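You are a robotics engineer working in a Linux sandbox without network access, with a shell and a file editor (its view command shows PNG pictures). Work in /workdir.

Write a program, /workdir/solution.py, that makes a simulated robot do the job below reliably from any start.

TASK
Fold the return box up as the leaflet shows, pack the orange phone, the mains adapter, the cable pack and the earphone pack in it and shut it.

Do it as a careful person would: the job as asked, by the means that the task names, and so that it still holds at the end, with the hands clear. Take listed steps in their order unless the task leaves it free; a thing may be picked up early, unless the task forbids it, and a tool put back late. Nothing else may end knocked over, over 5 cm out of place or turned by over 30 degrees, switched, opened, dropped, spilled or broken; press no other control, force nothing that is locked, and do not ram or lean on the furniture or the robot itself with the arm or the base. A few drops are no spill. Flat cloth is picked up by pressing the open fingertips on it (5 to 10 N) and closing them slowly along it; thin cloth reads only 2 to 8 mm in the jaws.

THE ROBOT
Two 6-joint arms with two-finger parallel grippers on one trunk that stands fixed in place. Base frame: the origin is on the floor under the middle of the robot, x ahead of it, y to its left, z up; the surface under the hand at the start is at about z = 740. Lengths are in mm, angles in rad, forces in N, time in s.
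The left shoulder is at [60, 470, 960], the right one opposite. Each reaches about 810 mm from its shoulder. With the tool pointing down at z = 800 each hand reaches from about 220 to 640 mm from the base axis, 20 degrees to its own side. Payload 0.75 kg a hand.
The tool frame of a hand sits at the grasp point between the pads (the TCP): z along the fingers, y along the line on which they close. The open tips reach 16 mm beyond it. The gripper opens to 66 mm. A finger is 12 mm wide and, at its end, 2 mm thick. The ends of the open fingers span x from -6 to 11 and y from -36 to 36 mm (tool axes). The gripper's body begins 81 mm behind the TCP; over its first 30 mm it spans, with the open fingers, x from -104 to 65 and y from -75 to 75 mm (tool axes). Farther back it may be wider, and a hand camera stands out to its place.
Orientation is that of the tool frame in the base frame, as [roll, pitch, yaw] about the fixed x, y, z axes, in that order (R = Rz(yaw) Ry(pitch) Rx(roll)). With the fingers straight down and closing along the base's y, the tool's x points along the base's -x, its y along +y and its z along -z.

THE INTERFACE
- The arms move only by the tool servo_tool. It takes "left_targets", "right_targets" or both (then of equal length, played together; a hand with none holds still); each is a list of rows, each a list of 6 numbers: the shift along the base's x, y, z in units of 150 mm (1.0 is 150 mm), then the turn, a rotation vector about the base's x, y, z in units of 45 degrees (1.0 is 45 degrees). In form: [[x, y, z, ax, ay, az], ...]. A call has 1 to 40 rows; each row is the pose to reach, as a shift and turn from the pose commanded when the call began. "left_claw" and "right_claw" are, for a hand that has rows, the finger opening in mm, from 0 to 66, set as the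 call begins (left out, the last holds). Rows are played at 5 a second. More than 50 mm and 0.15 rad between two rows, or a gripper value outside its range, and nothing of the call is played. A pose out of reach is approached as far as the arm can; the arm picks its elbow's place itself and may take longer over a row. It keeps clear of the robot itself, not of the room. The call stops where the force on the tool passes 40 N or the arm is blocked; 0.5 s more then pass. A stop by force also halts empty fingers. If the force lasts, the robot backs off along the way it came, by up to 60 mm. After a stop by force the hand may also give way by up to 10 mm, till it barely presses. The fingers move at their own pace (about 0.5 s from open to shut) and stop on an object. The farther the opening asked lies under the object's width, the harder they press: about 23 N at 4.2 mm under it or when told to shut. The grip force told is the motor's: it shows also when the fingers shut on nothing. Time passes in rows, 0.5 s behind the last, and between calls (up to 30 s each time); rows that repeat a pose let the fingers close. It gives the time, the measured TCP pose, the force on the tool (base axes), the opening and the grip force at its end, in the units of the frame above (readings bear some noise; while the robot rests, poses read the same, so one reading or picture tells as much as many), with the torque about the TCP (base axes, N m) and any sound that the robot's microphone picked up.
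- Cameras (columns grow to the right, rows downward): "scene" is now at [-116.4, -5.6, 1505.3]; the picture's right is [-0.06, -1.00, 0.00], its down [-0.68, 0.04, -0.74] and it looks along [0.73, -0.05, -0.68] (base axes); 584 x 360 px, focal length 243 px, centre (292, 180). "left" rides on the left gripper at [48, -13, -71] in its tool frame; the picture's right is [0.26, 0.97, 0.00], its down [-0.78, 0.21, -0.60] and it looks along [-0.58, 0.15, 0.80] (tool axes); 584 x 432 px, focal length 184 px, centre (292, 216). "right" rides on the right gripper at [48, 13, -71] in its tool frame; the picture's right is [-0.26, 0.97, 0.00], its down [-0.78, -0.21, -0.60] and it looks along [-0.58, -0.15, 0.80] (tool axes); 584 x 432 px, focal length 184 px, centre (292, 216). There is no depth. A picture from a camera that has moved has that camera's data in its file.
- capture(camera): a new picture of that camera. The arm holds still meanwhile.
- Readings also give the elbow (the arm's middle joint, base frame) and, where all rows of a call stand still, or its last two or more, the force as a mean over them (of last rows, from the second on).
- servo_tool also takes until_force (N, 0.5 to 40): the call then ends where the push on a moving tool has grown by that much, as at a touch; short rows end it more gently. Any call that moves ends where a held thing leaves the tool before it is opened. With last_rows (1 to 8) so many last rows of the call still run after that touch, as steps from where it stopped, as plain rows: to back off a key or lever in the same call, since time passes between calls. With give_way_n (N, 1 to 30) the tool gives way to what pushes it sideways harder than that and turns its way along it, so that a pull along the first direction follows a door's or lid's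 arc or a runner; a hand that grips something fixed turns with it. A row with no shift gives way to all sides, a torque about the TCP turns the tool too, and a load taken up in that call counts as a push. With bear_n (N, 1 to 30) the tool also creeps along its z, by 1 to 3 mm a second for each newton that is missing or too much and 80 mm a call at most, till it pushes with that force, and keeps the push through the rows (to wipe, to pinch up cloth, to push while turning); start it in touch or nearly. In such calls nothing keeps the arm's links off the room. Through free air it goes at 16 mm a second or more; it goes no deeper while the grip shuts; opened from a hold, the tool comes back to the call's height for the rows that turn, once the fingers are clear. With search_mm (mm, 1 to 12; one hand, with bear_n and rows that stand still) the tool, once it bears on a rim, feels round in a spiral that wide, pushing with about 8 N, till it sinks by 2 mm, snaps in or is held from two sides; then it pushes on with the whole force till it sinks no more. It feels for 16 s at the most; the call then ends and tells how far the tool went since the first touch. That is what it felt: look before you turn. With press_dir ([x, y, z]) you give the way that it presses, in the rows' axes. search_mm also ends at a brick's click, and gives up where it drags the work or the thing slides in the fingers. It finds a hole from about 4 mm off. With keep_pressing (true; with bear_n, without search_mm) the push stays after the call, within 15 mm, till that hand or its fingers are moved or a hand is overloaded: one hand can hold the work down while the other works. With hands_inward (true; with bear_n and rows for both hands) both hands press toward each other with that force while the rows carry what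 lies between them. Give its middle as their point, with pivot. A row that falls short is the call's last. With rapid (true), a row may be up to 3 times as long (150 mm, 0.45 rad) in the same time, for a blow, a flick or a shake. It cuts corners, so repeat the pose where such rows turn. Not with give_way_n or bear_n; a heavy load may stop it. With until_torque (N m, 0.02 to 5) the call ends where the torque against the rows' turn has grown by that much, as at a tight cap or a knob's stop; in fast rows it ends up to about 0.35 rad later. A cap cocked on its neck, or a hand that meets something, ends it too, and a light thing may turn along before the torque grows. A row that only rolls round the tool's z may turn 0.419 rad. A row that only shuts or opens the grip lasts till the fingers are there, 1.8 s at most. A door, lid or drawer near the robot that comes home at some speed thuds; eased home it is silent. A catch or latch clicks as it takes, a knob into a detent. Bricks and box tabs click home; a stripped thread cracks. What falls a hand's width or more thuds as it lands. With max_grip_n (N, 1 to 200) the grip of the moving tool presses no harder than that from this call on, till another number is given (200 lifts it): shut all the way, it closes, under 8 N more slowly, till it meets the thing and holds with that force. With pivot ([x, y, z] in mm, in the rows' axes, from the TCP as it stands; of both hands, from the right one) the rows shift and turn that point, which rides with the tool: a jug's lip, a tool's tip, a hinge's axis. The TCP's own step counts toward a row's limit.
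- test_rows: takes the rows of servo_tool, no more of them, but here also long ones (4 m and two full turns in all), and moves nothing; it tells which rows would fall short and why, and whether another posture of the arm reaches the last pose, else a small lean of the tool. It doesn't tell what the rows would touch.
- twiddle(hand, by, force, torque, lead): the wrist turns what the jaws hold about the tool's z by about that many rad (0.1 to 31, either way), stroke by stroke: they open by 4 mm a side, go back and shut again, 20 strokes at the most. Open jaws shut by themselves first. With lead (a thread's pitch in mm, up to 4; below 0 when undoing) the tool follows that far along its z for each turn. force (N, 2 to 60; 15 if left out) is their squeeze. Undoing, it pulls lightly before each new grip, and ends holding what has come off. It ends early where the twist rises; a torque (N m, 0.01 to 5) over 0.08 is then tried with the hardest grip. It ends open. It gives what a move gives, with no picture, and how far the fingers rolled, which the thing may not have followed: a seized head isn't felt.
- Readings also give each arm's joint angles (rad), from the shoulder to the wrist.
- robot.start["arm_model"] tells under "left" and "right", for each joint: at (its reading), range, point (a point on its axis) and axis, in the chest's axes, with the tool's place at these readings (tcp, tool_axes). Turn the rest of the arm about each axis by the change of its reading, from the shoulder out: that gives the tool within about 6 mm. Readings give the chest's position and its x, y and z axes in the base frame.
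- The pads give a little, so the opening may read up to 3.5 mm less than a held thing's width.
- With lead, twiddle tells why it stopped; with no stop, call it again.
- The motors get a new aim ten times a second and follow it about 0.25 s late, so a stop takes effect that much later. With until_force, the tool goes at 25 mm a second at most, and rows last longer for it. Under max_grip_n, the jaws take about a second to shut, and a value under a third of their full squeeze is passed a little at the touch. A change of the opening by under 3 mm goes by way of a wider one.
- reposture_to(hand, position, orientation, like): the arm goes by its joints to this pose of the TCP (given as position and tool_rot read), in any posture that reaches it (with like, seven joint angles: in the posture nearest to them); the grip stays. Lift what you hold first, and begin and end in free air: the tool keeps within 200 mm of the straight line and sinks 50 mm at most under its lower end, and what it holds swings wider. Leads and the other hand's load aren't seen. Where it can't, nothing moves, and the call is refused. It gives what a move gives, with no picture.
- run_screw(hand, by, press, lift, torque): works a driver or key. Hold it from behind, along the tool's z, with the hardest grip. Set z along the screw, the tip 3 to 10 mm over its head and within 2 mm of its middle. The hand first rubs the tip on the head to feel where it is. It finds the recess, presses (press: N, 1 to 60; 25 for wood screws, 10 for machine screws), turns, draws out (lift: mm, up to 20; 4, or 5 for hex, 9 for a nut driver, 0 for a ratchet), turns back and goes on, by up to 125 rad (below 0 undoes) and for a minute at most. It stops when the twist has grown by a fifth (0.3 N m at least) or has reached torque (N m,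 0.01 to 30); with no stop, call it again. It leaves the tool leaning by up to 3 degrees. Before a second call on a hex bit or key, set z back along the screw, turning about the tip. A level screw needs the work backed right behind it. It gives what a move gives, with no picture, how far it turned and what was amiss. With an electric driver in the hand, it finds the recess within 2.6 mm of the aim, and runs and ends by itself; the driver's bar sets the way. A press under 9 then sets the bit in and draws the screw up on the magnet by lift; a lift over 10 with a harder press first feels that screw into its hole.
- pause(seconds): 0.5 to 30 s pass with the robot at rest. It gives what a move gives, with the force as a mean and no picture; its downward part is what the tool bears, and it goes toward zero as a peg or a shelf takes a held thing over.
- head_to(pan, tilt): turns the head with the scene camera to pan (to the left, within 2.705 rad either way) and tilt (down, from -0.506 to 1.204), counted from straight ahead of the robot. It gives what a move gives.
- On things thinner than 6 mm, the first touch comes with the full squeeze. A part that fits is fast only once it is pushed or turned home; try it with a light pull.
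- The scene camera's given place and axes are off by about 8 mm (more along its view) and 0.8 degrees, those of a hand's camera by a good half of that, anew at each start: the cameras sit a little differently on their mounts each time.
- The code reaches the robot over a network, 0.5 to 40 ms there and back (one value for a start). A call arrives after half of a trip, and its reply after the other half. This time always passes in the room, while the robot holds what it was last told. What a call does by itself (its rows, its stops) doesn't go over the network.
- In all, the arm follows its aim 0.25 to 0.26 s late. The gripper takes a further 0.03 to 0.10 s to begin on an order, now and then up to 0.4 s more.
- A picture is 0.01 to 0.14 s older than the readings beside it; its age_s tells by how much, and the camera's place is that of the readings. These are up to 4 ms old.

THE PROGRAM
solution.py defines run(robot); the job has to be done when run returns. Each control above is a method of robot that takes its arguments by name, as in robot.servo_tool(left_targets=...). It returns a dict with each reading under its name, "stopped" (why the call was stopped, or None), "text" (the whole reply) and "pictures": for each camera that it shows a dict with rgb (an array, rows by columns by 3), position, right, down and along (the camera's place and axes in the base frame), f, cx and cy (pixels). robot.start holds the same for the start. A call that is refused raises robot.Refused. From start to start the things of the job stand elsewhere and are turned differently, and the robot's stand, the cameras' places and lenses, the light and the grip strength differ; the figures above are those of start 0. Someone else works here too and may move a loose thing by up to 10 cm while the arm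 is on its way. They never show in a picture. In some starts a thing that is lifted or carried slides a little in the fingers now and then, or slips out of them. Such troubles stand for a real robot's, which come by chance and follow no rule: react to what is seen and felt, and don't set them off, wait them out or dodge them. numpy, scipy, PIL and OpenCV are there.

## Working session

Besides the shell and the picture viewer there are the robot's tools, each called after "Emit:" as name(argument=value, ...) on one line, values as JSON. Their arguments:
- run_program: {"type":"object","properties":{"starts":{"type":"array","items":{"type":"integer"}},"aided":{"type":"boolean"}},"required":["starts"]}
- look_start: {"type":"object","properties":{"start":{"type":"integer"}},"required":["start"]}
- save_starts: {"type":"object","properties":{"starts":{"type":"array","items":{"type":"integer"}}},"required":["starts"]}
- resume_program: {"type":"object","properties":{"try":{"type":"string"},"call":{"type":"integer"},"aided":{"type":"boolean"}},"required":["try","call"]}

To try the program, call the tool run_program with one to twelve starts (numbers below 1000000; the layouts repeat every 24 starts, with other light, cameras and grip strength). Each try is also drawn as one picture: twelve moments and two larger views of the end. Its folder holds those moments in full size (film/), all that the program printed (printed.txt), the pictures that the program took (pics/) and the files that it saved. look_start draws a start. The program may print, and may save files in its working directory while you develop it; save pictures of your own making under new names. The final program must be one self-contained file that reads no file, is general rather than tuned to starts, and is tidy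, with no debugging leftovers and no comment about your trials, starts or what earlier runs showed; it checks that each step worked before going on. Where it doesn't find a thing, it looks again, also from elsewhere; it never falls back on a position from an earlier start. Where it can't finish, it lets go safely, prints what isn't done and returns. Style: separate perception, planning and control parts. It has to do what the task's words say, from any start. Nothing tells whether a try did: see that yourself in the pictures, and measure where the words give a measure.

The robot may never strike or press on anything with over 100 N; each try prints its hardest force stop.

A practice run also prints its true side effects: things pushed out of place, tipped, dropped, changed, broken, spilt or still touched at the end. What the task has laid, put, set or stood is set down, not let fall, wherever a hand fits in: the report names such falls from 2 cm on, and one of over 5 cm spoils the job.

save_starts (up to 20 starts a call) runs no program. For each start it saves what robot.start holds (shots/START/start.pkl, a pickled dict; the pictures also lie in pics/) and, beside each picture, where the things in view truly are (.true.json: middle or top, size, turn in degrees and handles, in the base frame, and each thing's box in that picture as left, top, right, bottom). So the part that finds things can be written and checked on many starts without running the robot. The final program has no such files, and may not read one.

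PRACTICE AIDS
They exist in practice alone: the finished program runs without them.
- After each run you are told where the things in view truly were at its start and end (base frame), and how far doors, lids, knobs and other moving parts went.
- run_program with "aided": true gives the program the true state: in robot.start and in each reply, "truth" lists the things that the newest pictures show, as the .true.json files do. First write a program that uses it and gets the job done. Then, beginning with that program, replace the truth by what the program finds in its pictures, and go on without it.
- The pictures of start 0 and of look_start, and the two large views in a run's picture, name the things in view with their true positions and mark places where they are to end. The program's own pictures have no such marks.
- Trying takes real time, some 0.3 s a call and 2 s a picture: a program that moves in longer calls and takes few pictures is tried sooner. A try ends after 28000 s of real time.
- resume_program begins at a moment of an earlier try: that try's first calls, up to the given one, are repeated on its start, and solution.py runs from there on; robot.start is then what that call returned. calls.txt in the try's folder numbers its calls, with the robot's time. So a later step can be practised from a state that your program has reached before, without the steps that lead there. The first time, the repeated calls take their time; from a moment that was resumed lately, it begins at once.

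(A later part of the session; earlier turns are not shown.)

```bash
cd /workdir && cat src/folder.py src/job.py
```

```text
from hands import *


class Folder:
    """Folds the blank and shuts the box. The front hand is the one on the side of the front wall."""

    def __init__(self, hands):
        self.hands, self.arms, self.box = hands, hands.arms, hands.box
        self.front, self.back = HANDS[::int(self.box.mirror)]
        self.tops, self.clicks = {}, 0

    def angles(self, names):
        return [self.box.angles[name] for name in names]

    def top_for(self, name, usual, want, most):
        """How far to bend a crease: the usual angle first, and then as much more as it fell short."""
        if name in self.tops and self.box.angles[name] > want / 2:
            usual = max(usual, min(self.tops[name] + (want - self.box.angles[name]) / CREASE_KEEPS, most))
        self.tops[name] = usual
        return usual

    def drag_blank(self, goal):
        """Both hands press on the flat blank and slide it."""
        hands = self.hands
        holds = {self.front: hold_stance(0, -108, (0, -25), 8), self.back: hold_stance(0, 160, (0, 20), 8)}
        hands.travel({h: s.but(25 * UP) for h, s in holds.items()})
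        hands.look(self.front)
        hands.land(holds)
        hands.play({h: [s.but(push=s.push / 2), s] for h, s in holds.items()})
        paths = {h: [hands.pose(h, s, place) for place in slide_path(self.box.place, goal, 6.0)] for h, s in holds.items()}
        push = {h: holds[h].push + 7 * unit(path[-1][:3, 3] - self.arms[h].goal[:3, 3]) * [1, 1, 0] for h, path in paths.items()}
        self.box.moved_to(goal, 10.0)
        self.arms.follow(paths, push=push)
        for hand in HANDS:
            self.arms[hand].settle()

    def prise(self, hand, edge, top, grip):
        """One finger comes down beside an edge; as the fingers close, its pad takes hold and lifts the edge."""
        hands, arm, flat = self.hands, self.arms[hand], np.zeros(len(top))
        hands.land({hand: edge.stance(flat, gap=5.0)}, depth=14.0)
        hands.nudge(hand, [-edge.outward * min(k, 8) for k in range(2, 18, 2)], 0, max_grip_n=grip)
        shift = (hands.tip(hand) - edge.corner(flat)) * [1, 1, 0]
        rows = [s.but(shift) for s in edge.prise(flat, top, grip, arm.opening)]
        for name, angle in zip(edge.names, top):
            self.box.expect(name, 0.3 * angle, 20.0 if angle == max(top) else 5.0)
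        hands.stance[hand] = rows[0]
        hands.work(hand, rows)
        hands.nudge(hand, np.zeros((10, 3)))
        hands.set_fingers(hand, WIDE, 2, max_grip_n=200)
        hands.go({hand: edge.stance(np.array(top) * 0.6, gap=14.0).but(15 * UP)}, 10.0)

    def lift_edge(self, hand, edge, top, height, grip):
        """Prise at an edge till it stands this high off the table."""
        for count in range(7):
            if not count or not self.box.knows(edge.names):
                self.hands.approach(hand, edge.stance(np.zeros(len(top)), gap=14.0), 55.0, 60.0)
            if not self.box.knows(edge.names):
                break
            if edge.corner(self.angles(edge.names))[2] > height:
                return
            if count < 6:
                self.prise(hand, edge, top, grip)
                self.hands.look(hand)
        raise Trouble(f"the {edge.names[-1]} is not seen to lift")

    def fold_edge(self, hand, edge, top, ramp=RAMP):
        """Lift a panel by its free edge, and bend it far enough over for the crease to take a set."""
        hands, (name,) = self.hands, edge.names
        self.lift_edge(hand, edge, [34.0], 6.0, 10.0)
        rest = self.box.angles[name]
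        rows = edge.sweep([[rest], [top]], ramp)
        hands.travel({hand: edge.stance([rest], 10.0, 8.0)}, 20.0 if rest < 25 else 60.0, 6.0)
        self.box.expect(name, rest_after(top - 10), 20.0)
        for ear in carried_by(name)[1:]:
            self.box.expect(ear, -14.0, 8.0)
        hands.play({hand: [rows[0].but(edge.outward * 3, push=-2 * UP)] + rows}, rest=3)
        self.arms.wait(4)
        back = int(0.5 * len(rows) * top / (top - rest)) + 2
        hands.play({hand: [s.but(push=(0, 0, 0), opening=rows[-1].opening) for s in rows[::-1][1:back]]}, touch=[hand])
        hands.rise([hand], 85.0)
        hands.look(hand)

    def fold_side(self, side):
        name = f"{side} side"
        if side == "near":
            self.hands.hold(self.back, hold_stance(-45, 32, (0, 42)))
            self.fold_edge(self.front, Edge([name], 8 * EY, (0, -25)), self.top_for(name, 158, 88, 175))
        else:
            self.hands.hold(self.front, hold_stance(40, 15, (0, -35)))
            self.fold_edge(self.back, Edge([name], 45 * EY, (0, 36)), self.top_for(name, 165, 88, 180))

    def swing_ear(self, hand, name, top):
        def swing():
            return ear_swing(name, self.box.angles[PANELS[name].parent] + 2, self.box.angles[name], top)

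        hands = self.hands
        hands.approach(hand, swing()[0], 55.0)
        rows = swing()
        hands.go({hand: rows[0]}, 12.0)
        self.box.expect(name, rest_after(top - 5), 20.0)
        self.box.expect(PANELS[name].parent, self.box.angles[PANELS[name].parent] - 3, 4.0)
        hands.work(hand, rows, 3)
        self.arms.wait(4)
        hands.play({hand: rows[-2:-11:-1]}, touch=[hand])
        hands.rise([hand], 85.0)
        hands.look(hand)

    def fold_front_ears(self, names):
        self.hands.hold(self.back, hold_stance(0, 105, (0, 25)), 16.0)
        for name in names:
            self.swing_ear(self.front, name, self.top_for(name, 146, 85, 165))
        for side in SIDES:
            self.square_side(side)

    def square_side(self, side):
        """Working the ears has pulled the side outward; leaning out, it would hold them too high."""
        hands, hand, rows = self.hands, self.front, side_push(side)
        hands.travel({hand: rows[0]})
        hands.work(hand, rows[1:] + rows[-1:] * 4, 9)
        hands.play({hand: rows[::-1]})
        self.box.expect(f"{side} side", 85.0, 4.0)
        hands.rise([hand], 85.0)
        hands.look(hand)

    def fold_back_ears(self, names):
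        """They must stand square, or the back wall jams on their tips."""
        if self.box.angles["front wall"] > 60:
            self.grip_wall()
        else:
            self.hands.hold(self.front, hold_stance(0, -108, (0, -25)), 16.0)
        for name in names:
            self.swing_ear(self.back, name, self.top_for(name, 164, 93, 172))
        if not self.hands.holder:
            self.let_wall_go()

    def raise_front(self):
        hands, hand, edge = self.hands, self.front, Edge(FRONT, 0 * EY, (8, 0))
        self.lift_edge(hand, edge, [0.0, 25.0, 22.0], 3.0, 9.0)
        rows = plough(edge, 110.0, 78.0, 108.0)
        hands.travel({hand: rows[0].but(22 * UP)}, 25.0)
        hands.land({hand: rows[0]})
        for name, angle, spread in zip(FRONT, [50.0] + self.angles(FRONT[1:]), (20.0, 5.0, 4.0)):
            self.box.expect(name, angle, spread)
        hands.work(hand, rows)
        self.arms.wait(3)
        hands.play({hand: [s.but(push=(0, 0, 0)) for s in rows[:-12:-1]]}, touch=[hand])
        hands.go({hand: hands.stance[hand].but(-25 * EY + 20 * UP)})

    def lock_front(self):
        """Roll the inner wall over, draw it in against the ears and press its tabs home."""
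        hands, hand = self.hands, self.front
        rows = roll_over(self.angles(FRONT))
        hands.travel({hand: rows[0].but(-9 * EY + 5 * UP)}, 110.0)
        self.arms.heard = ""
        for name, angle, spread in zip(FRONT, (50, 46, 35), (5, 5, 25)):
            self.box.expect(name, angle, spread)
        hands.guide(hand, rows)
        hands.guide(hand, reach_behind())
        hands.work(hand, pinch_wall(), 1)
        hands.set_fingers(hand, 0.0)
        if self.arms[hand].opening > 13:
            raise Trouble("the inner wall does not come in")
        hands.nudge(hand, [-UP * min(k, 4) for k in range(1, 8)], 0, max_grip_n=3)
        over = Stance(hands.tip(hand) * [1, 1, 0], (0, 0), EX, opening=24.0)
        hands.set_fingers(hand, over.opening, max_grip_n=200)
        self.arms[hand].settle()
        hands.play({hand: [over.but(z * UP) for z in (10, 25, 45, 65)]})
        over = over.but(3.5 * EY, opening=0.0)
        hands.play({hand: [over.but(z * UP) for z in (65, 62, 59, 56)]
                    + [over.but(51 * UP, push=-press * UP) for press in (4, 8, 12, 16, 20, 24)]})
        self.clicks += self.arms.heard.count("click")
        if self.clicks:
            for name in ("wall top", "inner wall", "near front ear", "far front ear"):
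                self.box.expect(name, 90.0, 2.0)
            for name, spread in (("front wall", 8.0), ("near side", 4.0), ("far side", 4.0)):
                self.box.expect(name, 88.0, spread)

    def fold_front(self):
        hands = self.hands
        hands.hold(self.back, hold_stance(0, 42, (0, 44)).but(opening=30.0))
        if self.box.angles["front wall"] < 40:
            self.raise_front()
        hands.travel({self.front: Stance((0, -150, 110), (8, -10), EX, opening=WIDE)})
        hands.look(self.front)
        if self.box.angles["front wall"] < 35 or not self.box.knows(FRONT):
            raise Trouble("the front wall is not seen to rise")
        self.lock_front()

    def grip_wall(self):
        hands, hand = self.hands, self.front
        hands.approach(hand, wall_grip(), 50.0)
        hands.go({hand: wall_grip()}, 10.0)
        hands.play({hand: [wall_grip(0.0)]}, rest=3, touch=[hand])
        if not 3 < self.arms[hand].opening < 14:
            raise Trouble("the front wall is not in the grip")

    def let_wall_go(self):
        self.hands.set_fingers(self.front, wall_grip().opening)

    def slide_box(self, goal):
        self.grip_wall()
        path = [self.hands.pose(self.front, wall_grip(0.0), place) for place in slide_path(self.box.place, goal, 10.0)]
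        self.box.moved_to(goal, 9.0)
        self.arms.follow({self.front: path}, touch=[self.front])
        self.let_wall_go()

    def crease_wing(self, side):
        name = f"{side} wing"
        if side == "near":
            self.hands.hold(self.back, hold_stance(-60, 220, (0, 42)))
            self.fold_edge(self.front, Edge([name], 0 * EY, (0, -30)), self.top_for(name, 175, 96, 182))
        else:
            self.hands.hold(self.front, hold_stance(0, 172, (0, -43)))
            self.fold_edge(self.back, Edge([name], 28 * EY, (0, 40)), self.top_for(name, 167, 96, 182))

    def crease_flap(self):
        """The flap stays short of square: pressing on the front wall, it will keep the lid shut."""
        self.hands.hold(self.front, hold_stance(0, 172, (0, -43)))
        self.fold_edge(self.back, Edge(["flap"], 0 * EY, (10, 0), 24.0), self.top_for("flap", 122, 68, 135), 30.0)

    def lift_by_flap(self):
        hands, hand = self.hands, self.back
        back, flap = self.angles(["back wall", "flap"])
        hands.approach(hand, on_flap(back, flap, 30.0), 45.0)
        back, flap = self.angles(["back wall", "flap"])
        hands.go({hand: on_flap(back, flap, 30.0)}, 10.0)
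        rows = [on_flap(b, f, 0.0, pull) for b, f, pull in blend([(back, flap, 0), (back + 4, flap - 2, 5), (42, flap - 9, 5)], 7.0)]
        hands.play({hand: rows[:1] * 3}, touch=[hand])
        self.box.expect("back wall", 19.0, 9.0)
        self.box.expect("lid", 1.0, 3.0)
        hands.work(hand, rows, 3)
        self.arms.wait(3)
        hands.play({hand: rows[-2:4:-1] + [on_flap(20, flap, 36.0)] * 3}, touch=[hand])
        hands.go({hand: on_flap(20, flap, 36.0).but((0, -20, 45))})
        hands.look(hand)

    def raise_back(self):
        hands, hand = self.hands, self.back
        self.grip_wall()
        if self.box.angles["back wall"] < 12:
            self.lift_by_flap()
        if self.box.angles["back wall"] < 10:
            raise Trouble("the lid does not lift")
        rows = push_lid([(6, 0), (20, 20), (92, 20)])
        hands.travel({hand: rows[0].but(60 * EY)}, 150.0 + 2 * max(0.0, self.box.angles["back wall"] - 20))
        self.box.expect("back wall", 44.0, 14.0)
        self.box.expect("lid", 7.0, 5.0)
        hands.work(hand, rows, 2)
        self.arms.wait(4)
        hands.play({hand: rows[:4:-1]}, touch=[hand])
        hands.go({hand: rows[5].but(60 * EY)})
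        self.let_wall_go()

    def bring_lid(self):
        """The back hand pushes the lid over, while the front one keeps the box from sliding."""
        hands, front, back = self.hands, self.front, self.back
        hands.approach(front, backstop(-1).but(-15 * EY), 60.0, 120.0)
        wall, lid = self.angles(["back wall", "lid"])
        rows = (push_lid([(wall - 6, lid), (92, 24)], along=110.0) + push_lid([(92, 30), (91, 38)], along=90.0)
                + push_lid([(91, 45)], along=70.0) + push_lid([(90, 52), (89, 64)], along=55.0))
        hands.go({front: backstop(-1).but(-8 * EY)}, 12.0)
        hands.go({front: backstop(-1)}, 5.0)
        hands.travel({back: rows[0].but(60 * EY)}, 240.0)
        hands.work(back, rows, 3)
        self.box.expect("back wall", 89.0, 2.0)
        self.box.expect("lid", 62.0, 8.0)

    def tuck_flap(self):
        """The front hand takes over the lid, bends the flap in and lowers it behind the front wall."""
        hands, front, back = self.hands, self.front, self.back
        hands.go({front: backstop(-1).but((0, -60, 10))})
        hands.travel({front: astride_corner(62, self.box.angles["flap"], 5.0).but((0, -35, 25))}, 135.0)
        hands.look(front)
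        lid, flap = self.angles(["lid", "flap"])
        hands.go({front: astride_corner(lid - 1, flap, 5.0)}, 8.0)
        hands.go({back: hands.stance[back].but((0, 70, 10))})
        hands.travel({back: backstop(1).but(12 * EY)}, 70.0)
        hands.go({back: backstop(1).but(-1 * EY)}, 5.0, touch=[back])
        for lid, bend in ((64, flap + 5), (64, 90), (64, 104), (64, 118), (68, 118), (72, 118), (76, 116), (79, 114)):
            hands.play({front: [astride_corner(lid, bend, push=3.0)]}, touch=[front])
        hands.play({front: [astride_corner(79, 90, 6.0)]}, touch=[front])

    def press_lid(self):
        hands, hand = self.hands, self.front
        press = Stance((0, -45, 51), (0, -25), EY, opening=WIDE, lowest=True)
        hands.travel({hand: press.but(50 * UP)}, 100.0)
        hands.go({hand: press}, 6.0, touch=[hand])
        hands.play({hand: [press.but(push=-8 * UP)]}, rest=2)
        self.arms.wait(4)

    def shut(self):
        try:
            self.bring_lid()
            self.tuck_flap()
            self.press_lid()
            self.hands.go({self.back: backstop(1).but(25 * EY)})
            self.hands.rise(HANDS, 150.0)
        finally:
            self.box.expect("back wall", 75.0, 14.0)
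            self.box.expect("lid", 70.0, 22.0)
            for name in ("near wing", "far wing", "flap"):
                self.box.expect(name, self.box.angles[name], 5.0)
from eyes import *
from folder import *
from packer import *


class Unfinished(Exception):
    """The job cannot go on."""


class Job:
    """The steps in the leaflet's order. Each is checked in the pictures and tried again if it did not take."""

    def __init__(self, robot):
        self.arms = Arms(robot)
        self.eyes = Eyes(robot, self.arms)
        self.hands = Hands(self.arms, self.eyes)
        self.packer = Packer(self.hands)
        self.box, self.folder, self.layout = self.eyes.box, None, None
        self.packed = []

    def review(self):
        """With the hands out of the way, look the box over."""
        self.hands.park()
        if not self.eyes.find_box(5.0):
            raise Unfinished("the box is not in sight")

    def step(self, task, done, work, tries=4, needed=True):
        """Work till done(n) holds; it may ask for less after n tries."""
        for count in range(tries + 1):
            if done(count):
                return
            if count < tries:
                try:
                    work()
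                    self.review()
                except Trouble as trouble:
                    print(f"Trouble while trying to {task}: {trouble}")
                    self.hands.withdraw()
                    self.review()
        if needed:
            raise Unfinished(f"could not {task}")

    def lies_at(self, place, count):
        miss = difference(place, self.box.place)
        return np.linalg.norm(miss[:2]) < 7 + 3 * count and np.degrees(abs(miss[5])) < 3 + 1.5 * count

    def short(self, names, angle):
        return [name for name in names if self.box.angles[name] < angle]

    def stands(self, names, angle, slack=3.0):
        return lambda count: not self.short(names, angle - slack * count)

    def find_loose_items(self):
        self.eyes.read_table()
        missing = self.eyes.find_items([name for name in ITEMS if name not in self.packed])
        if missing:
            print("Not in sight:", ", ".join(missing))

    def get_ready(self):
        """Find the blank, and let each hand's camera learn its arm's errors from it."""
        self.hands.park()
        if not self.eyes.find_blank():
            raise Unfinished("the blank is not in sight")
        for hand in HANDS:
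            for pose in survey_poses(hand, apply(self.box.place, [0, 61, 0])):
                self.arms.go({hand: pose}, rest=2)
                self.eyes.look(hand, 0.0)
            self.arms.go({hand: PARKING[hand]})
        self.review()
        self.find_loose_items()
        self.folder = Folder(self.hands)
        self.layout = Layout(self.eyes.table, self.box, self.eyes.items)

    def make_room(self):
        def in_the_way():
            area = self.layout.work_area()
            return [name for name, pose in self.eyes.items.items() if (footprint(item_corners(name, pose)) & area).any()]

        def is_clear(count):
            if count:
                self.find_loose_items()
            return not in_the_way()

        self.step("make room for the blank", is_clear,
                  lambda: self.packer.set_aside(in_the_way()[0], self.layout.work_area()), 7, needed=False)

    def place_blank(self):
        self.step("lay the blank straight", lambda count: self.lies_at(self.layout.home, count),
                  lambda: self.folder.drag_blank(self.layout.home), needed=False)

    def keep_blank(self):
        if not self.lies_at(self.layout.home, 4):
            self.place_blank()

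    def place_box(self, place):
        self.step("slide the box", lambda count: self.lies_at(place, count), lambda: self.folder.slide_box(place), 3, needed=False)

    def fold_sides(self):
        for side in SIDES:
            self.keep_blank()
            self.step(f"fold up the {side} side", self.stands([f"{side} side"], 83), lambda: self.folder.fold_side(side), 5)

    def fold_ears(self):
        front, back = ([f"{side} {end} ear" for side in SIDES] for end in ("front", "back"))
        self.keep_blank()
        self.step("fold in the back ears", self.stands(back, 84), lambda: self.folder.fold_back_ears(self.short(back, 84)))
        self.step("fold in the front ears", self.stands(front, 72), lambda: self.folder.fold_front_ears(self.short(front, 72)))

    def fold_front(self):
        self.keep_blank()
        self.step("lock the front wall", lambda count: self.folder.clicks and not self.short(["front wall"], 80),
                  self.folder.fold_front, 2)

    def crease_lid(self):
        self.place_box(self.layout.lid)
        for side in SIDES:
            self.step(f"crease the {side} wing", self.stands([f"{side} wing"], 91, 1.5), lambda: self.folder.crease_wing(side), 5)
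        self.step("crease the flap", self.stands(["flap"], 58), self.folder.crease_flap, 5)

    def raise_back(self):
        ears = [f"{side} back ear" for side in SIDES]
        self.place_box(self.layout.closing)
        self.step("square the back ears", self.stands(ears, 89, 2.0), lambda: self.folder.fold_back_ears(self.short(ears, 89)), 2, False)
        self.step("raise the back wall", self.stands(["back wall"], 34, 2.0), self.folder.raise_back)

    def pack_item(self, name):
        def is_in(count):
            self.find_loose_items()
            return name in self.eyes.items and lies_inside(name, self.eyes.items[name], self.box.place, count / 2)

        def work():
            if name not in self.eyes.items:
                raise Trouble(f"the {name} is not in sight")
            pose = self.eyes.items[name]
            hand = nearer_hand(pose)
            if packing_grip(name, pose, hand, self.arms[hand].chain):
                self.packer.pack(name, hand)
            else:
                self.packer.set_aside(name, box_footprint([self.box.place], self.box.angles, 50.0))

        self.step(f"pack the {name}", is_in, work, 6)
        self.packed.append(name)

    def pack(self):
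        self.place_box(self.layout.packing)
        for name in SLOTS:
            self.pack_item(name)
        self.eyes.items.clear()
        self.place_box(self.layout.closing)

    def shut(self):
        def is_shut(count):
            return count and self.box.spread("lid") < self.box.KNOWN and sum(self.folder.angles(["back wall", "lid"])) > 174

        self.step("shut the box", is_shut, self.folder.shut)

    STAGES = ("get_ready", "make_room", "place_blank", "fold_sides", "fold_ears", "fold_front", "crease_lid", "raise_back", "pack", "shut")
```

```bash
cd /workdir && cat src/packer.py src/eyes.py src/layout.py
```

```text
from hands import *

LOW_CARRY, OVER_WALL = 30.0, 60.0


class Packer:
    """Picks the items up and sets them down, and carries them no higher than it must."""

    def __init__(self, hands):
        self.hands, self.arms, self.eyes, self.box = hands, hands.arms, hands.eyes, hands.box

    def move(self, hand, poses, speed=30.0, **options):
        starts = [self.arms[hand].goal] + poses
        self.arms.follow({hand: [p for a, b in zip(starts, poses) for p in line(a, b, speed)]}, **options)

    def in_box(self, name):
        return self.eyes.items[name][2, 3] > TABLE_Z + 1

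    def pick(self, name, hand, choose):
        """Look at the item from above till it stays where it was seen, then take it. Return the grip."""
        arm, height = self.arms[hand], 85.0
        arm.contact = np.array([TIP_X, 0.0, TIP_Z])
        for _ in range(6):
            pose = self.eyes.items[name]
            grip = choose(name, pose, hand, arm.chain)
            if grip is None:
                raise Trouble(f"the {name} lies too far out")
            hover = within_reach(arm.chain, raised(grip.tool, height))
            self.move(hand, [hover], claws={hand: WIDE})
            if not self.eyes.see_item(hand, name):
                raise Trouble(f"the {name} is not where it was")
            stayed = np.linalg.norm(self.eyes.items[name][:2, 3] - pose[:2, 3]) < 14
            if stayed and height < 85:
                break
            height = 85.0 if not stayed else 58.0 if self.in_box(name) else 38.0
        grip = choose(name, self.eyes.items[name], hand, arm.chain) or grip
        opening = min(WIDE, grip.width + (10 if self.in_box(name) else 20))
        self.move(hand, [raised(grip.tool, height - 8)], 10.0, claws={hand: opening})
        self.move(hand, [grip.tool], 8.0, touch=[hand])
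        if arm.pose()[2, 3] > grip.tool[2, 3] + 7:
            raise Trouble(f"a finger came down on the {name}")
        self.arms.follow({hand: []}, {hand: 0.0}, touch=[hand], rest=3)
        if abs(arm.opening - grip.width + 1) > 5:
            raise Trouble(f"the {name} is not in the grip")
        self.arms.carrying = True
        self.eyes.items.pop(name)
        return grip

    def holds(self, grip):
        return self.arms[grip.hand].opening > grip.width - 8

    def carry(self, grip, poses, speed=22.0):
        """Take the item through these poses; if the hand is stopped on the way, set it down where it is."""
        chain = self.arms[grip.hand].chain
        try:
            self.move(grip.hand, [within_reach(chain, grip.tool_for(pose)) for pose in poses], speed)
        except Trouble:
            self.arms.follow({grip.hand: []}, touch=[grip.hand], rest=3)
            if self.holds(grip):
                self.arms.touch_down([grip.hand], 90.0)
            raise
        if not self.holds(grip):
            raise Trouble(f"the {grip.name} slipped out")

    def regauge(self, grip):
        """The item may have slid between the fingers."""
        tool = self.arms[grip.hand].pose()
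        held = tool @ grip.in_hand
        seen = self.eyes.see_held(grip.hand, grip.name, upright(*held[:2, 3], heading(held[:3, 0]), held[2, 3]))
        if seen is not None:
            grip.in_hand = grip.in_hand @ frame(None, (np.clip(apply(inverse(held), seen[:3, 3])[0], -20, 20), 0, 0))

    def put(self, grip, pose):
        hand, arm = grip.hand, self.arms[grip.hand]
        self.carry(grip, [raised(pose, 10.0)], 12.0)
        self.arms.carrying = False
        self.move(hand, [raised(grip.tool_for(pose), -0.5)], 4.0, touch=[hand])
        self.arms.follow({hand: []}, {hand: arm.opening + 8}, touch=[hand], rest=2)
        self.eyes.items[grip.name] = pose
        self.move(hand, [within_reach(arm.chain, raised(arm.goal, 60.0))], 14.0)

    def set_aside(self, name, keep_clear):
        """Move an item to the nearest free place outside these ground cells."""
        hand, table = nearer_hand(self.eyes.items[name]), self.eyes.table
        bare = table.bare | (footprint(item_corners(name, self.eyes.items[name]), 20.0) & (clearance(table.top) > 6))
        for other, pose in self.eyes.items.items():
            bare &= ~footprint(item_corners(other, pose), 8.0) | (other == name)
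        grip = self.pick(name, hand, any_grip)
        lift = OVER_WALL if grip.item[2, 3] > TABLE_Z + 1 else LOW_CARRY
        spot = free_spot(grip, bare & ~keep_clear, bare | box_footprint([self.box.place], {}, 20.0), self.arms[hand].chain)
        spot = grip.item if spot is None else spot
        self.carry(grip, [raised(grip.item, lift), raised(spot, lift)])
        self.put(grip, spot)

    def pack(self, name, hand):
        grip = self.pick(name, hand, packing_grip)
        slot = slot_pose(name, self.box.place, hand)
        if grip.item[2, 3] > TABLE_Z + 1:
            way = [raised(grip.item, LOW_CARRY)]
        else:
            gate = gate_pose(name, self.box.place, hand)
            way = [raised(grip.item, LOW_CARRY), raised(gate, LOW_CARRY), raised(gate, OVER_WALL)]
        self.carry(grip, way + [raised(slot, OVER_WALL - 15 * (len(way) == 1))])
        self.regauge(grip)
        slot = slot_pose(name, self.box.place, hand)
        self.carry(grip, [raised(slot, 40.0)], 12.0)
        self.put(grip, slot)
from things import *


class Eyes:
    """Takes the pictures, and keeps track of the box, the items and the table."""

    HEAD_POSES = ((0.0, 0.85), (0.25, 0.9), (-0.25, 0.9), (0.0, 0.7))

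    def __init__(self, robot, arms):
        self.robot, self.arms = robot, arms
        self.box = Tracker(robot.start, arms)
        self.items, self.table, self.scene, self.head = {}, None, None, None

    def take(self, camera):
        picture = self.robot.capture(camera=camera)["pictures"][camera]
        return self.box.view(camera, picture, [item_corners(name, pose, 2.0) for name, pose in self.items.items()])

    def follow_box(self, view, shift):
        """Fit the box to a view. True if it fits, False if not, None if too little of it is in sight."""
        for slid in (shift, 12.0):
            self.box.loosen(slid)
            seen = self.box.update(view)
            if seen is not False:
                break
        for hand in HANDS:
            self.arms[hand].recalibrate(self.box.state[self.box.JOINTS[hand]])
        return seen

    def look(self, camera, shift=3.0):
        return self.follow_box(self.take(camera), shift)

    def scenes(self):
        """Views of the whole table, each from another pose of the head."""
        for pan, tilt in self.HEAD_POSES:
            if self.head != (pan, tilt):
                self.robot.head_to(pan=pan, tilt=tilt)
                self.head = pan, tilt
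            self.scene = self.take("scene")
            yield self.scene

    def find_blank(self):
        return any(self.box.find_blank(view) for view in self.scenes())

    def find_box(self, shift):
        """Find the box again after it was worked on or moved."""
        spots = [self.box.state[self.box.PLACE].copy()]
        return any(self.follow_box(view, shift) or self.box.find(view, spots, 140, 1.0) for view in self.scenes())

    def read_table(self):
        self.table = Table(self.scene, box_footprint([self.box.place], self.box.angles, 40.0))
        self.box.outline.table_edge = self.table.edge

    def floors(self):
        """The heights at which an item may lie, each with its part of the ground grid."""
        base = footprint(box_corners(self.box.place, {}, "base"))
        return (TABLE_Z, self.table.top & ~base), (TABLE_Z + 2 * HALF_CARD, base)

    def search(self, view, name, within=True):
        others = [footprint(item_corners(other, pose)) for other, pose in self.items.items() if other != name]
        for floor, cells in self.floors():
            cells = cells & within & ~np.any(others, 0)
            pose = find_item(view, name, cells, floor) if cells.any() else None
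            if pose is not None:
                self.items[name] = pose
                return True
        return False

    def find_items(self, names):
        """Find the items in the last scene view, or else in new ones; return those that stay unseen."""
        for name in names:
            self.items.pop(name, None)
        missing = [name for name in names if not self.search(self.scene, name)]
        for view in self.scenes() if missing else ():
            self.follow_box(view, 1.0)
            missing = [name for name in missing if not self.search(view, name)]
            if not missing:
                break
        return missing

    def see_item(self, hand, name):
        """Refine an item's pose with a hand's camera, searching farther out if it has been moved."""
        view = self.take(hand)
        self.follow_box(view, 0.5)
        distance = np.linalg.norm(GROUND - self.items[name][:2, 3], axis=2)
        return self.search(view, name, distance < 35) or self.search(view, name, distance < 150)

    def see_held(self, hand, name, pose):
        """Where a level item that should be at pose truly lies in the hand; None if that cannot be seen."""
        self.items[name] = pose
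        view = self.take(hand)
        self.follow_box(view, 1.5)
        return find_item(view, name, np.linalg.norm(GROUND - pose[:2, 3], axis=2) < 30, pose[2, 3])
from plan import *
from things import *

PARKING = {hand: frame(np.diag([-1.0, 1, -1]), [334, side * 430, 986]) for hand, side in zip(HANDS, (1, -1))}
LID_SHIFT = 130.0
PACKING_TURN = 75.0
GRIP_HEIGHT, GRIP_LEAN = 5.0, 12.0
FOLDED = {**{name: 90.0 for name in CREASES}, "back wall": 0.0, "lid": 0.0, "flap": 0.0}

# For each item: its middle in the box (x toward the hand that packs it) and the grip's place along it.
SLOTS = {"earphone pack": ((-38.0, 33.0), 16.0), "cable pack": ((35.0, 33.0), -20.0),
         "orange phone": ((-27.0, -23.0), 12.0), "mains adapter": ((57.0, -23.0), -4.0)}


def survey_poses(hand, centre):
    """Poses from which a hand's camera sees the flat blank from many sides."""
    side = frame(np.diag([-1.0, 1 if hand == "left" else -1, 1]),
                 [np.clip(centre[0], 370, 420), np.clip(centre[1], -40, 40), TABLE_Z])
    views = (((0, 120, 110), (0, 10), EY), ((110, 60, 90), (7, 25), EY), ((-100, 70, 100), (-7, 36), EY),
             ((70, 60, 100), (5, 30), EX), ((90, 110, 100), (25, 0), EX - 0.5 * EY))
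    return [Stance(*view).pose(side, hand)[0] for view in views]


class Layout:
    """Where on the table the box lies for each part of the work."""

    def __init__(self, table, box, items):
        self.box, self.edge = box, table.edge
        known = np.any([box_footprint([box.place], {}, 16.0)]
                       + [footprint(item_corners(name, pose), 22.0) for name, pose in items.items()], 0)
        self.room = clearance(table.bare | known | (GROUND[..., 0] < 520))
        self.home = self.best(0.0, ["near side", "far side", "far wing"])
        self.lid = self.best(LID_SHIFT, ["near wing", "far wing"])
        self.closing = self.spot(max(375.0, self.edge + 112), 0.0)
        self.packing = self.spot(max(375.0, self.edge + 100), 0.0, PACKING_TURN)

    def spot(self, x, y, turn=0.0):
        """A place for the box: y counts toward its front, and turn (degrees) swings the lid away from the robot."""
        sign = self.box.mirror
        return self.box.place_at([x, sign * y, sign * np.radians(turn - 90)])

    def best(self, y, names):
        """The near edge must lie well on the table or well over its rim, and the far ones clear of things."""
        def cost(x):
            corners = [box_corners(self.spot(x, y), {}, name) for name in names]
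            inside = corners[0][:, 0].min() - self.edge
            cramped = max(0.0, 22 - at_cells(self.room, np.vstack(corners[1:])).min())
            return abs(x - 398) + 2 * cramped + 100 * (-12 < inside < 17) + 10 * max(0.0, 242 - corners[0][:, 0].min())
        return self.spot(min(np.arange(370.0, 440.0, 2.0), key=cost), y)

    def work_area(self):
        """The ground that the blank and the fingers will sweep."""
        way = box_footprint(slide_path(self.box.place, self.home, 25.0), {}, 8.0)
        return way | box_footprint([self.home], {}, 26.0) | box_footprint([self.lid], FOLDED, 36.0)


def slide_path(start, goal, step):
    move = difference(goal, start)
    count = int((np.linalg.norm(move[:3]) + 200 * abs(move[5])) / step) + 1
    return [displaced(start, move * (k + 1) / count) for k in range(count)]


def nearer_hand(pose):
    return min(HANDS, key=lambda hand: np.linalg.norm(SHOULDERS[hand] - pose[:3, 3]))


def toward_shoulder(pose, hand):
    """The same item's frame, with its x on the shoulder's side."""
    return pose if pose[:2, 0] @ (SHOULDERS[hand] - pose[:3, 3])[:2] > 0 else pose @ upright(0, 0, np.pi, 0)


def reachable(chain, pose, spare=12.0):
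    return all(chain.spare_reach(p) > spare and chain.wrist_bend(p) > 0.25 for p in (pose, raised(pose, 50)))


class Grip:
    """A way to take an item: the tool's pose, and the item's pose once the fingers have squared it."""

    def __init__(self, name, pose, hand, along, lean=(GRIP_LEAN, 0.0), twist=0.0, endwise=False):
        self.name, self.hand = name, hand
        self.width = ITEMS[name][0 if endwise else 1]
        quarter = upright(0, 0, np.pi / 2 * endwise, 0)
        held = toward_shoulder(pose @ quarter, hand) @ turn_about((along, 0, 0), UP * np.radians(twist))
        height = GRIP_HEIGHT + self.width / 2 * np.sin(np.radians(abs(lean[1]))) * 0.7
        self.tool = Stance((along, 0, height), lean, EX, fixed=True).pose(held, hand)[0]
        self.item = held @ inverse(quarter)
        self.in_hand = inverse(self.tool) @ self.item

    def tool_for(self, pose):
        return pose @ inverse(self.in_hand)

    def fingertips(self, tool, opening):
        return apply(tool, block((-6, 14), (-opening / 2 - 6, opening / 2 + 6), TIP_Z))


def packing_grip(name, pose, hand, chain):
    """The grip with which the item can go into its slot; None if it lies too far out for that."""
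    grip = Grip(name, pose, hand, SLOTS[name][1])
    return grip if reachable(chain, grip.tool) else None


def any_grip(name, pose, hand, chain):
    """The most upright grip that the arm reaches."""
    length = ITEMS[name][0]
    ways = [(lean + 1.5 * abs(twist) + 3 * abs(tilt) + along + 12 * endwise, along, (lean, tilt), twist, endwise)
            for lean in (8, 20, 32, 44) for tilt in (0, -9, 9) for twist in (0, -14, 14, -26, 26)
            for endwise in ((False, True) if length < 56 else (False,))
            for along in (0.0, ITEMS[name][endwise] / 2 - 12)]
    for spare in (12.0, 3.0):
        for _, *way in sorted(ways):
            grip = Grip(name, pose, hand, *way)
            if reachable(chain, grip.tool, spare):
                return grip
    return None


def free_spot(grip, free, bare, chain):
    """The nearest pose for a held item that lies on free ground and from which it can be packed later."""
    room, finger_room = clearance(free), clearance(bare)
    length, width, _ = ITEMS[grip.name]
    outline = block(np.linspace(-length / 2, length / 2, 5), (-width / 2, width / 2), 0)
    cells = GROUND[room > width / 2][::2]
    spots = [(np.linalg.norm(cell - grip.item[:2, 3]) + 25 * abs(turn), *cell, turn)
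             for cell in cells for turn in np.radians(np.arange(-90, 91, 22.5))]
    for margin in (14.0, 5.0):
        for _, x, y, turn in sorted(spots)[:12000]:
            pose = upright(x, y, heading(grip.item[:3, 0]) + turn, TABLE_Z)
            if at_cells(room, apply(pose, outline)).min() < margin:
                continue
            tool, outward = grip.tool_for(pose), (pose[:3, 3] - SHOULDERS[grip.hand]) * [1, 1, 0]
            later = Grip(grip.name, pose, grip.hand, SLOTS[grip.name][1])
            if (at_cells(finger_room, grip.fingertips(tool, grip.width + 8)).min() > 0 and tool[:3, 0] @ unit(outward) < 0.5
                    and reachable(chain, tool) and reachable(chain, later.tool, 25.0)):
                return pose
    return None


def slot_pose(name, place, hand):
    """The item's pose in the box, with its x on the shoulder's side."""
    (x, y), _ = SLOTS[name]
    sign = np.sign(place[:2, 0] @ (SHOULDERS[hand] - place[:3, 3])[:2])
    middle = apply(place, [sign * x, y, HALF_CARD])
    return upright(*middle[:2], heading(sign * place[:3, 0]), middle[2])


def lies_inside(name, pose, place, slack=0.0):
    """Whether the item lies on the base and leaves room for the wings and the flap."""
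    x, y, _ = apply(inverse(place), item_corners(name, pose)).T
    return np.abs(x).max() < 89 + slack and -57 - slack < y.min() and y.max() < 68 + slack


def gate_pose(name, place, hand):
    """Where an item waits beside the box before it goes over the side wall."""
    slot = slot_pose(name, place, hand)
    sign = np.sign(slot[:3, 0] @ place[:3, 0])
    return frame(slot[:3, :3], apply(place, [sign * (125 + ITEMS[name][0] / 2), -10, -HALF_CARD]))


def within_reach(chain, pose, point=(TIP_X, 0, TIP_Z)):
    """The same tool pose, tilted toward the shoulder about a point of the fingers if it lies too far out."""
    tip = apply(pose, point)
    axis = unit(np.cross(UP, chain.points[1] - tip))
    for _ in range(7):
        pose = turn_about(tip, axis * np.clip((4 - chain.spare_reach(pose)) / 200, 0, 0.1)) @ pose
    return pose
```

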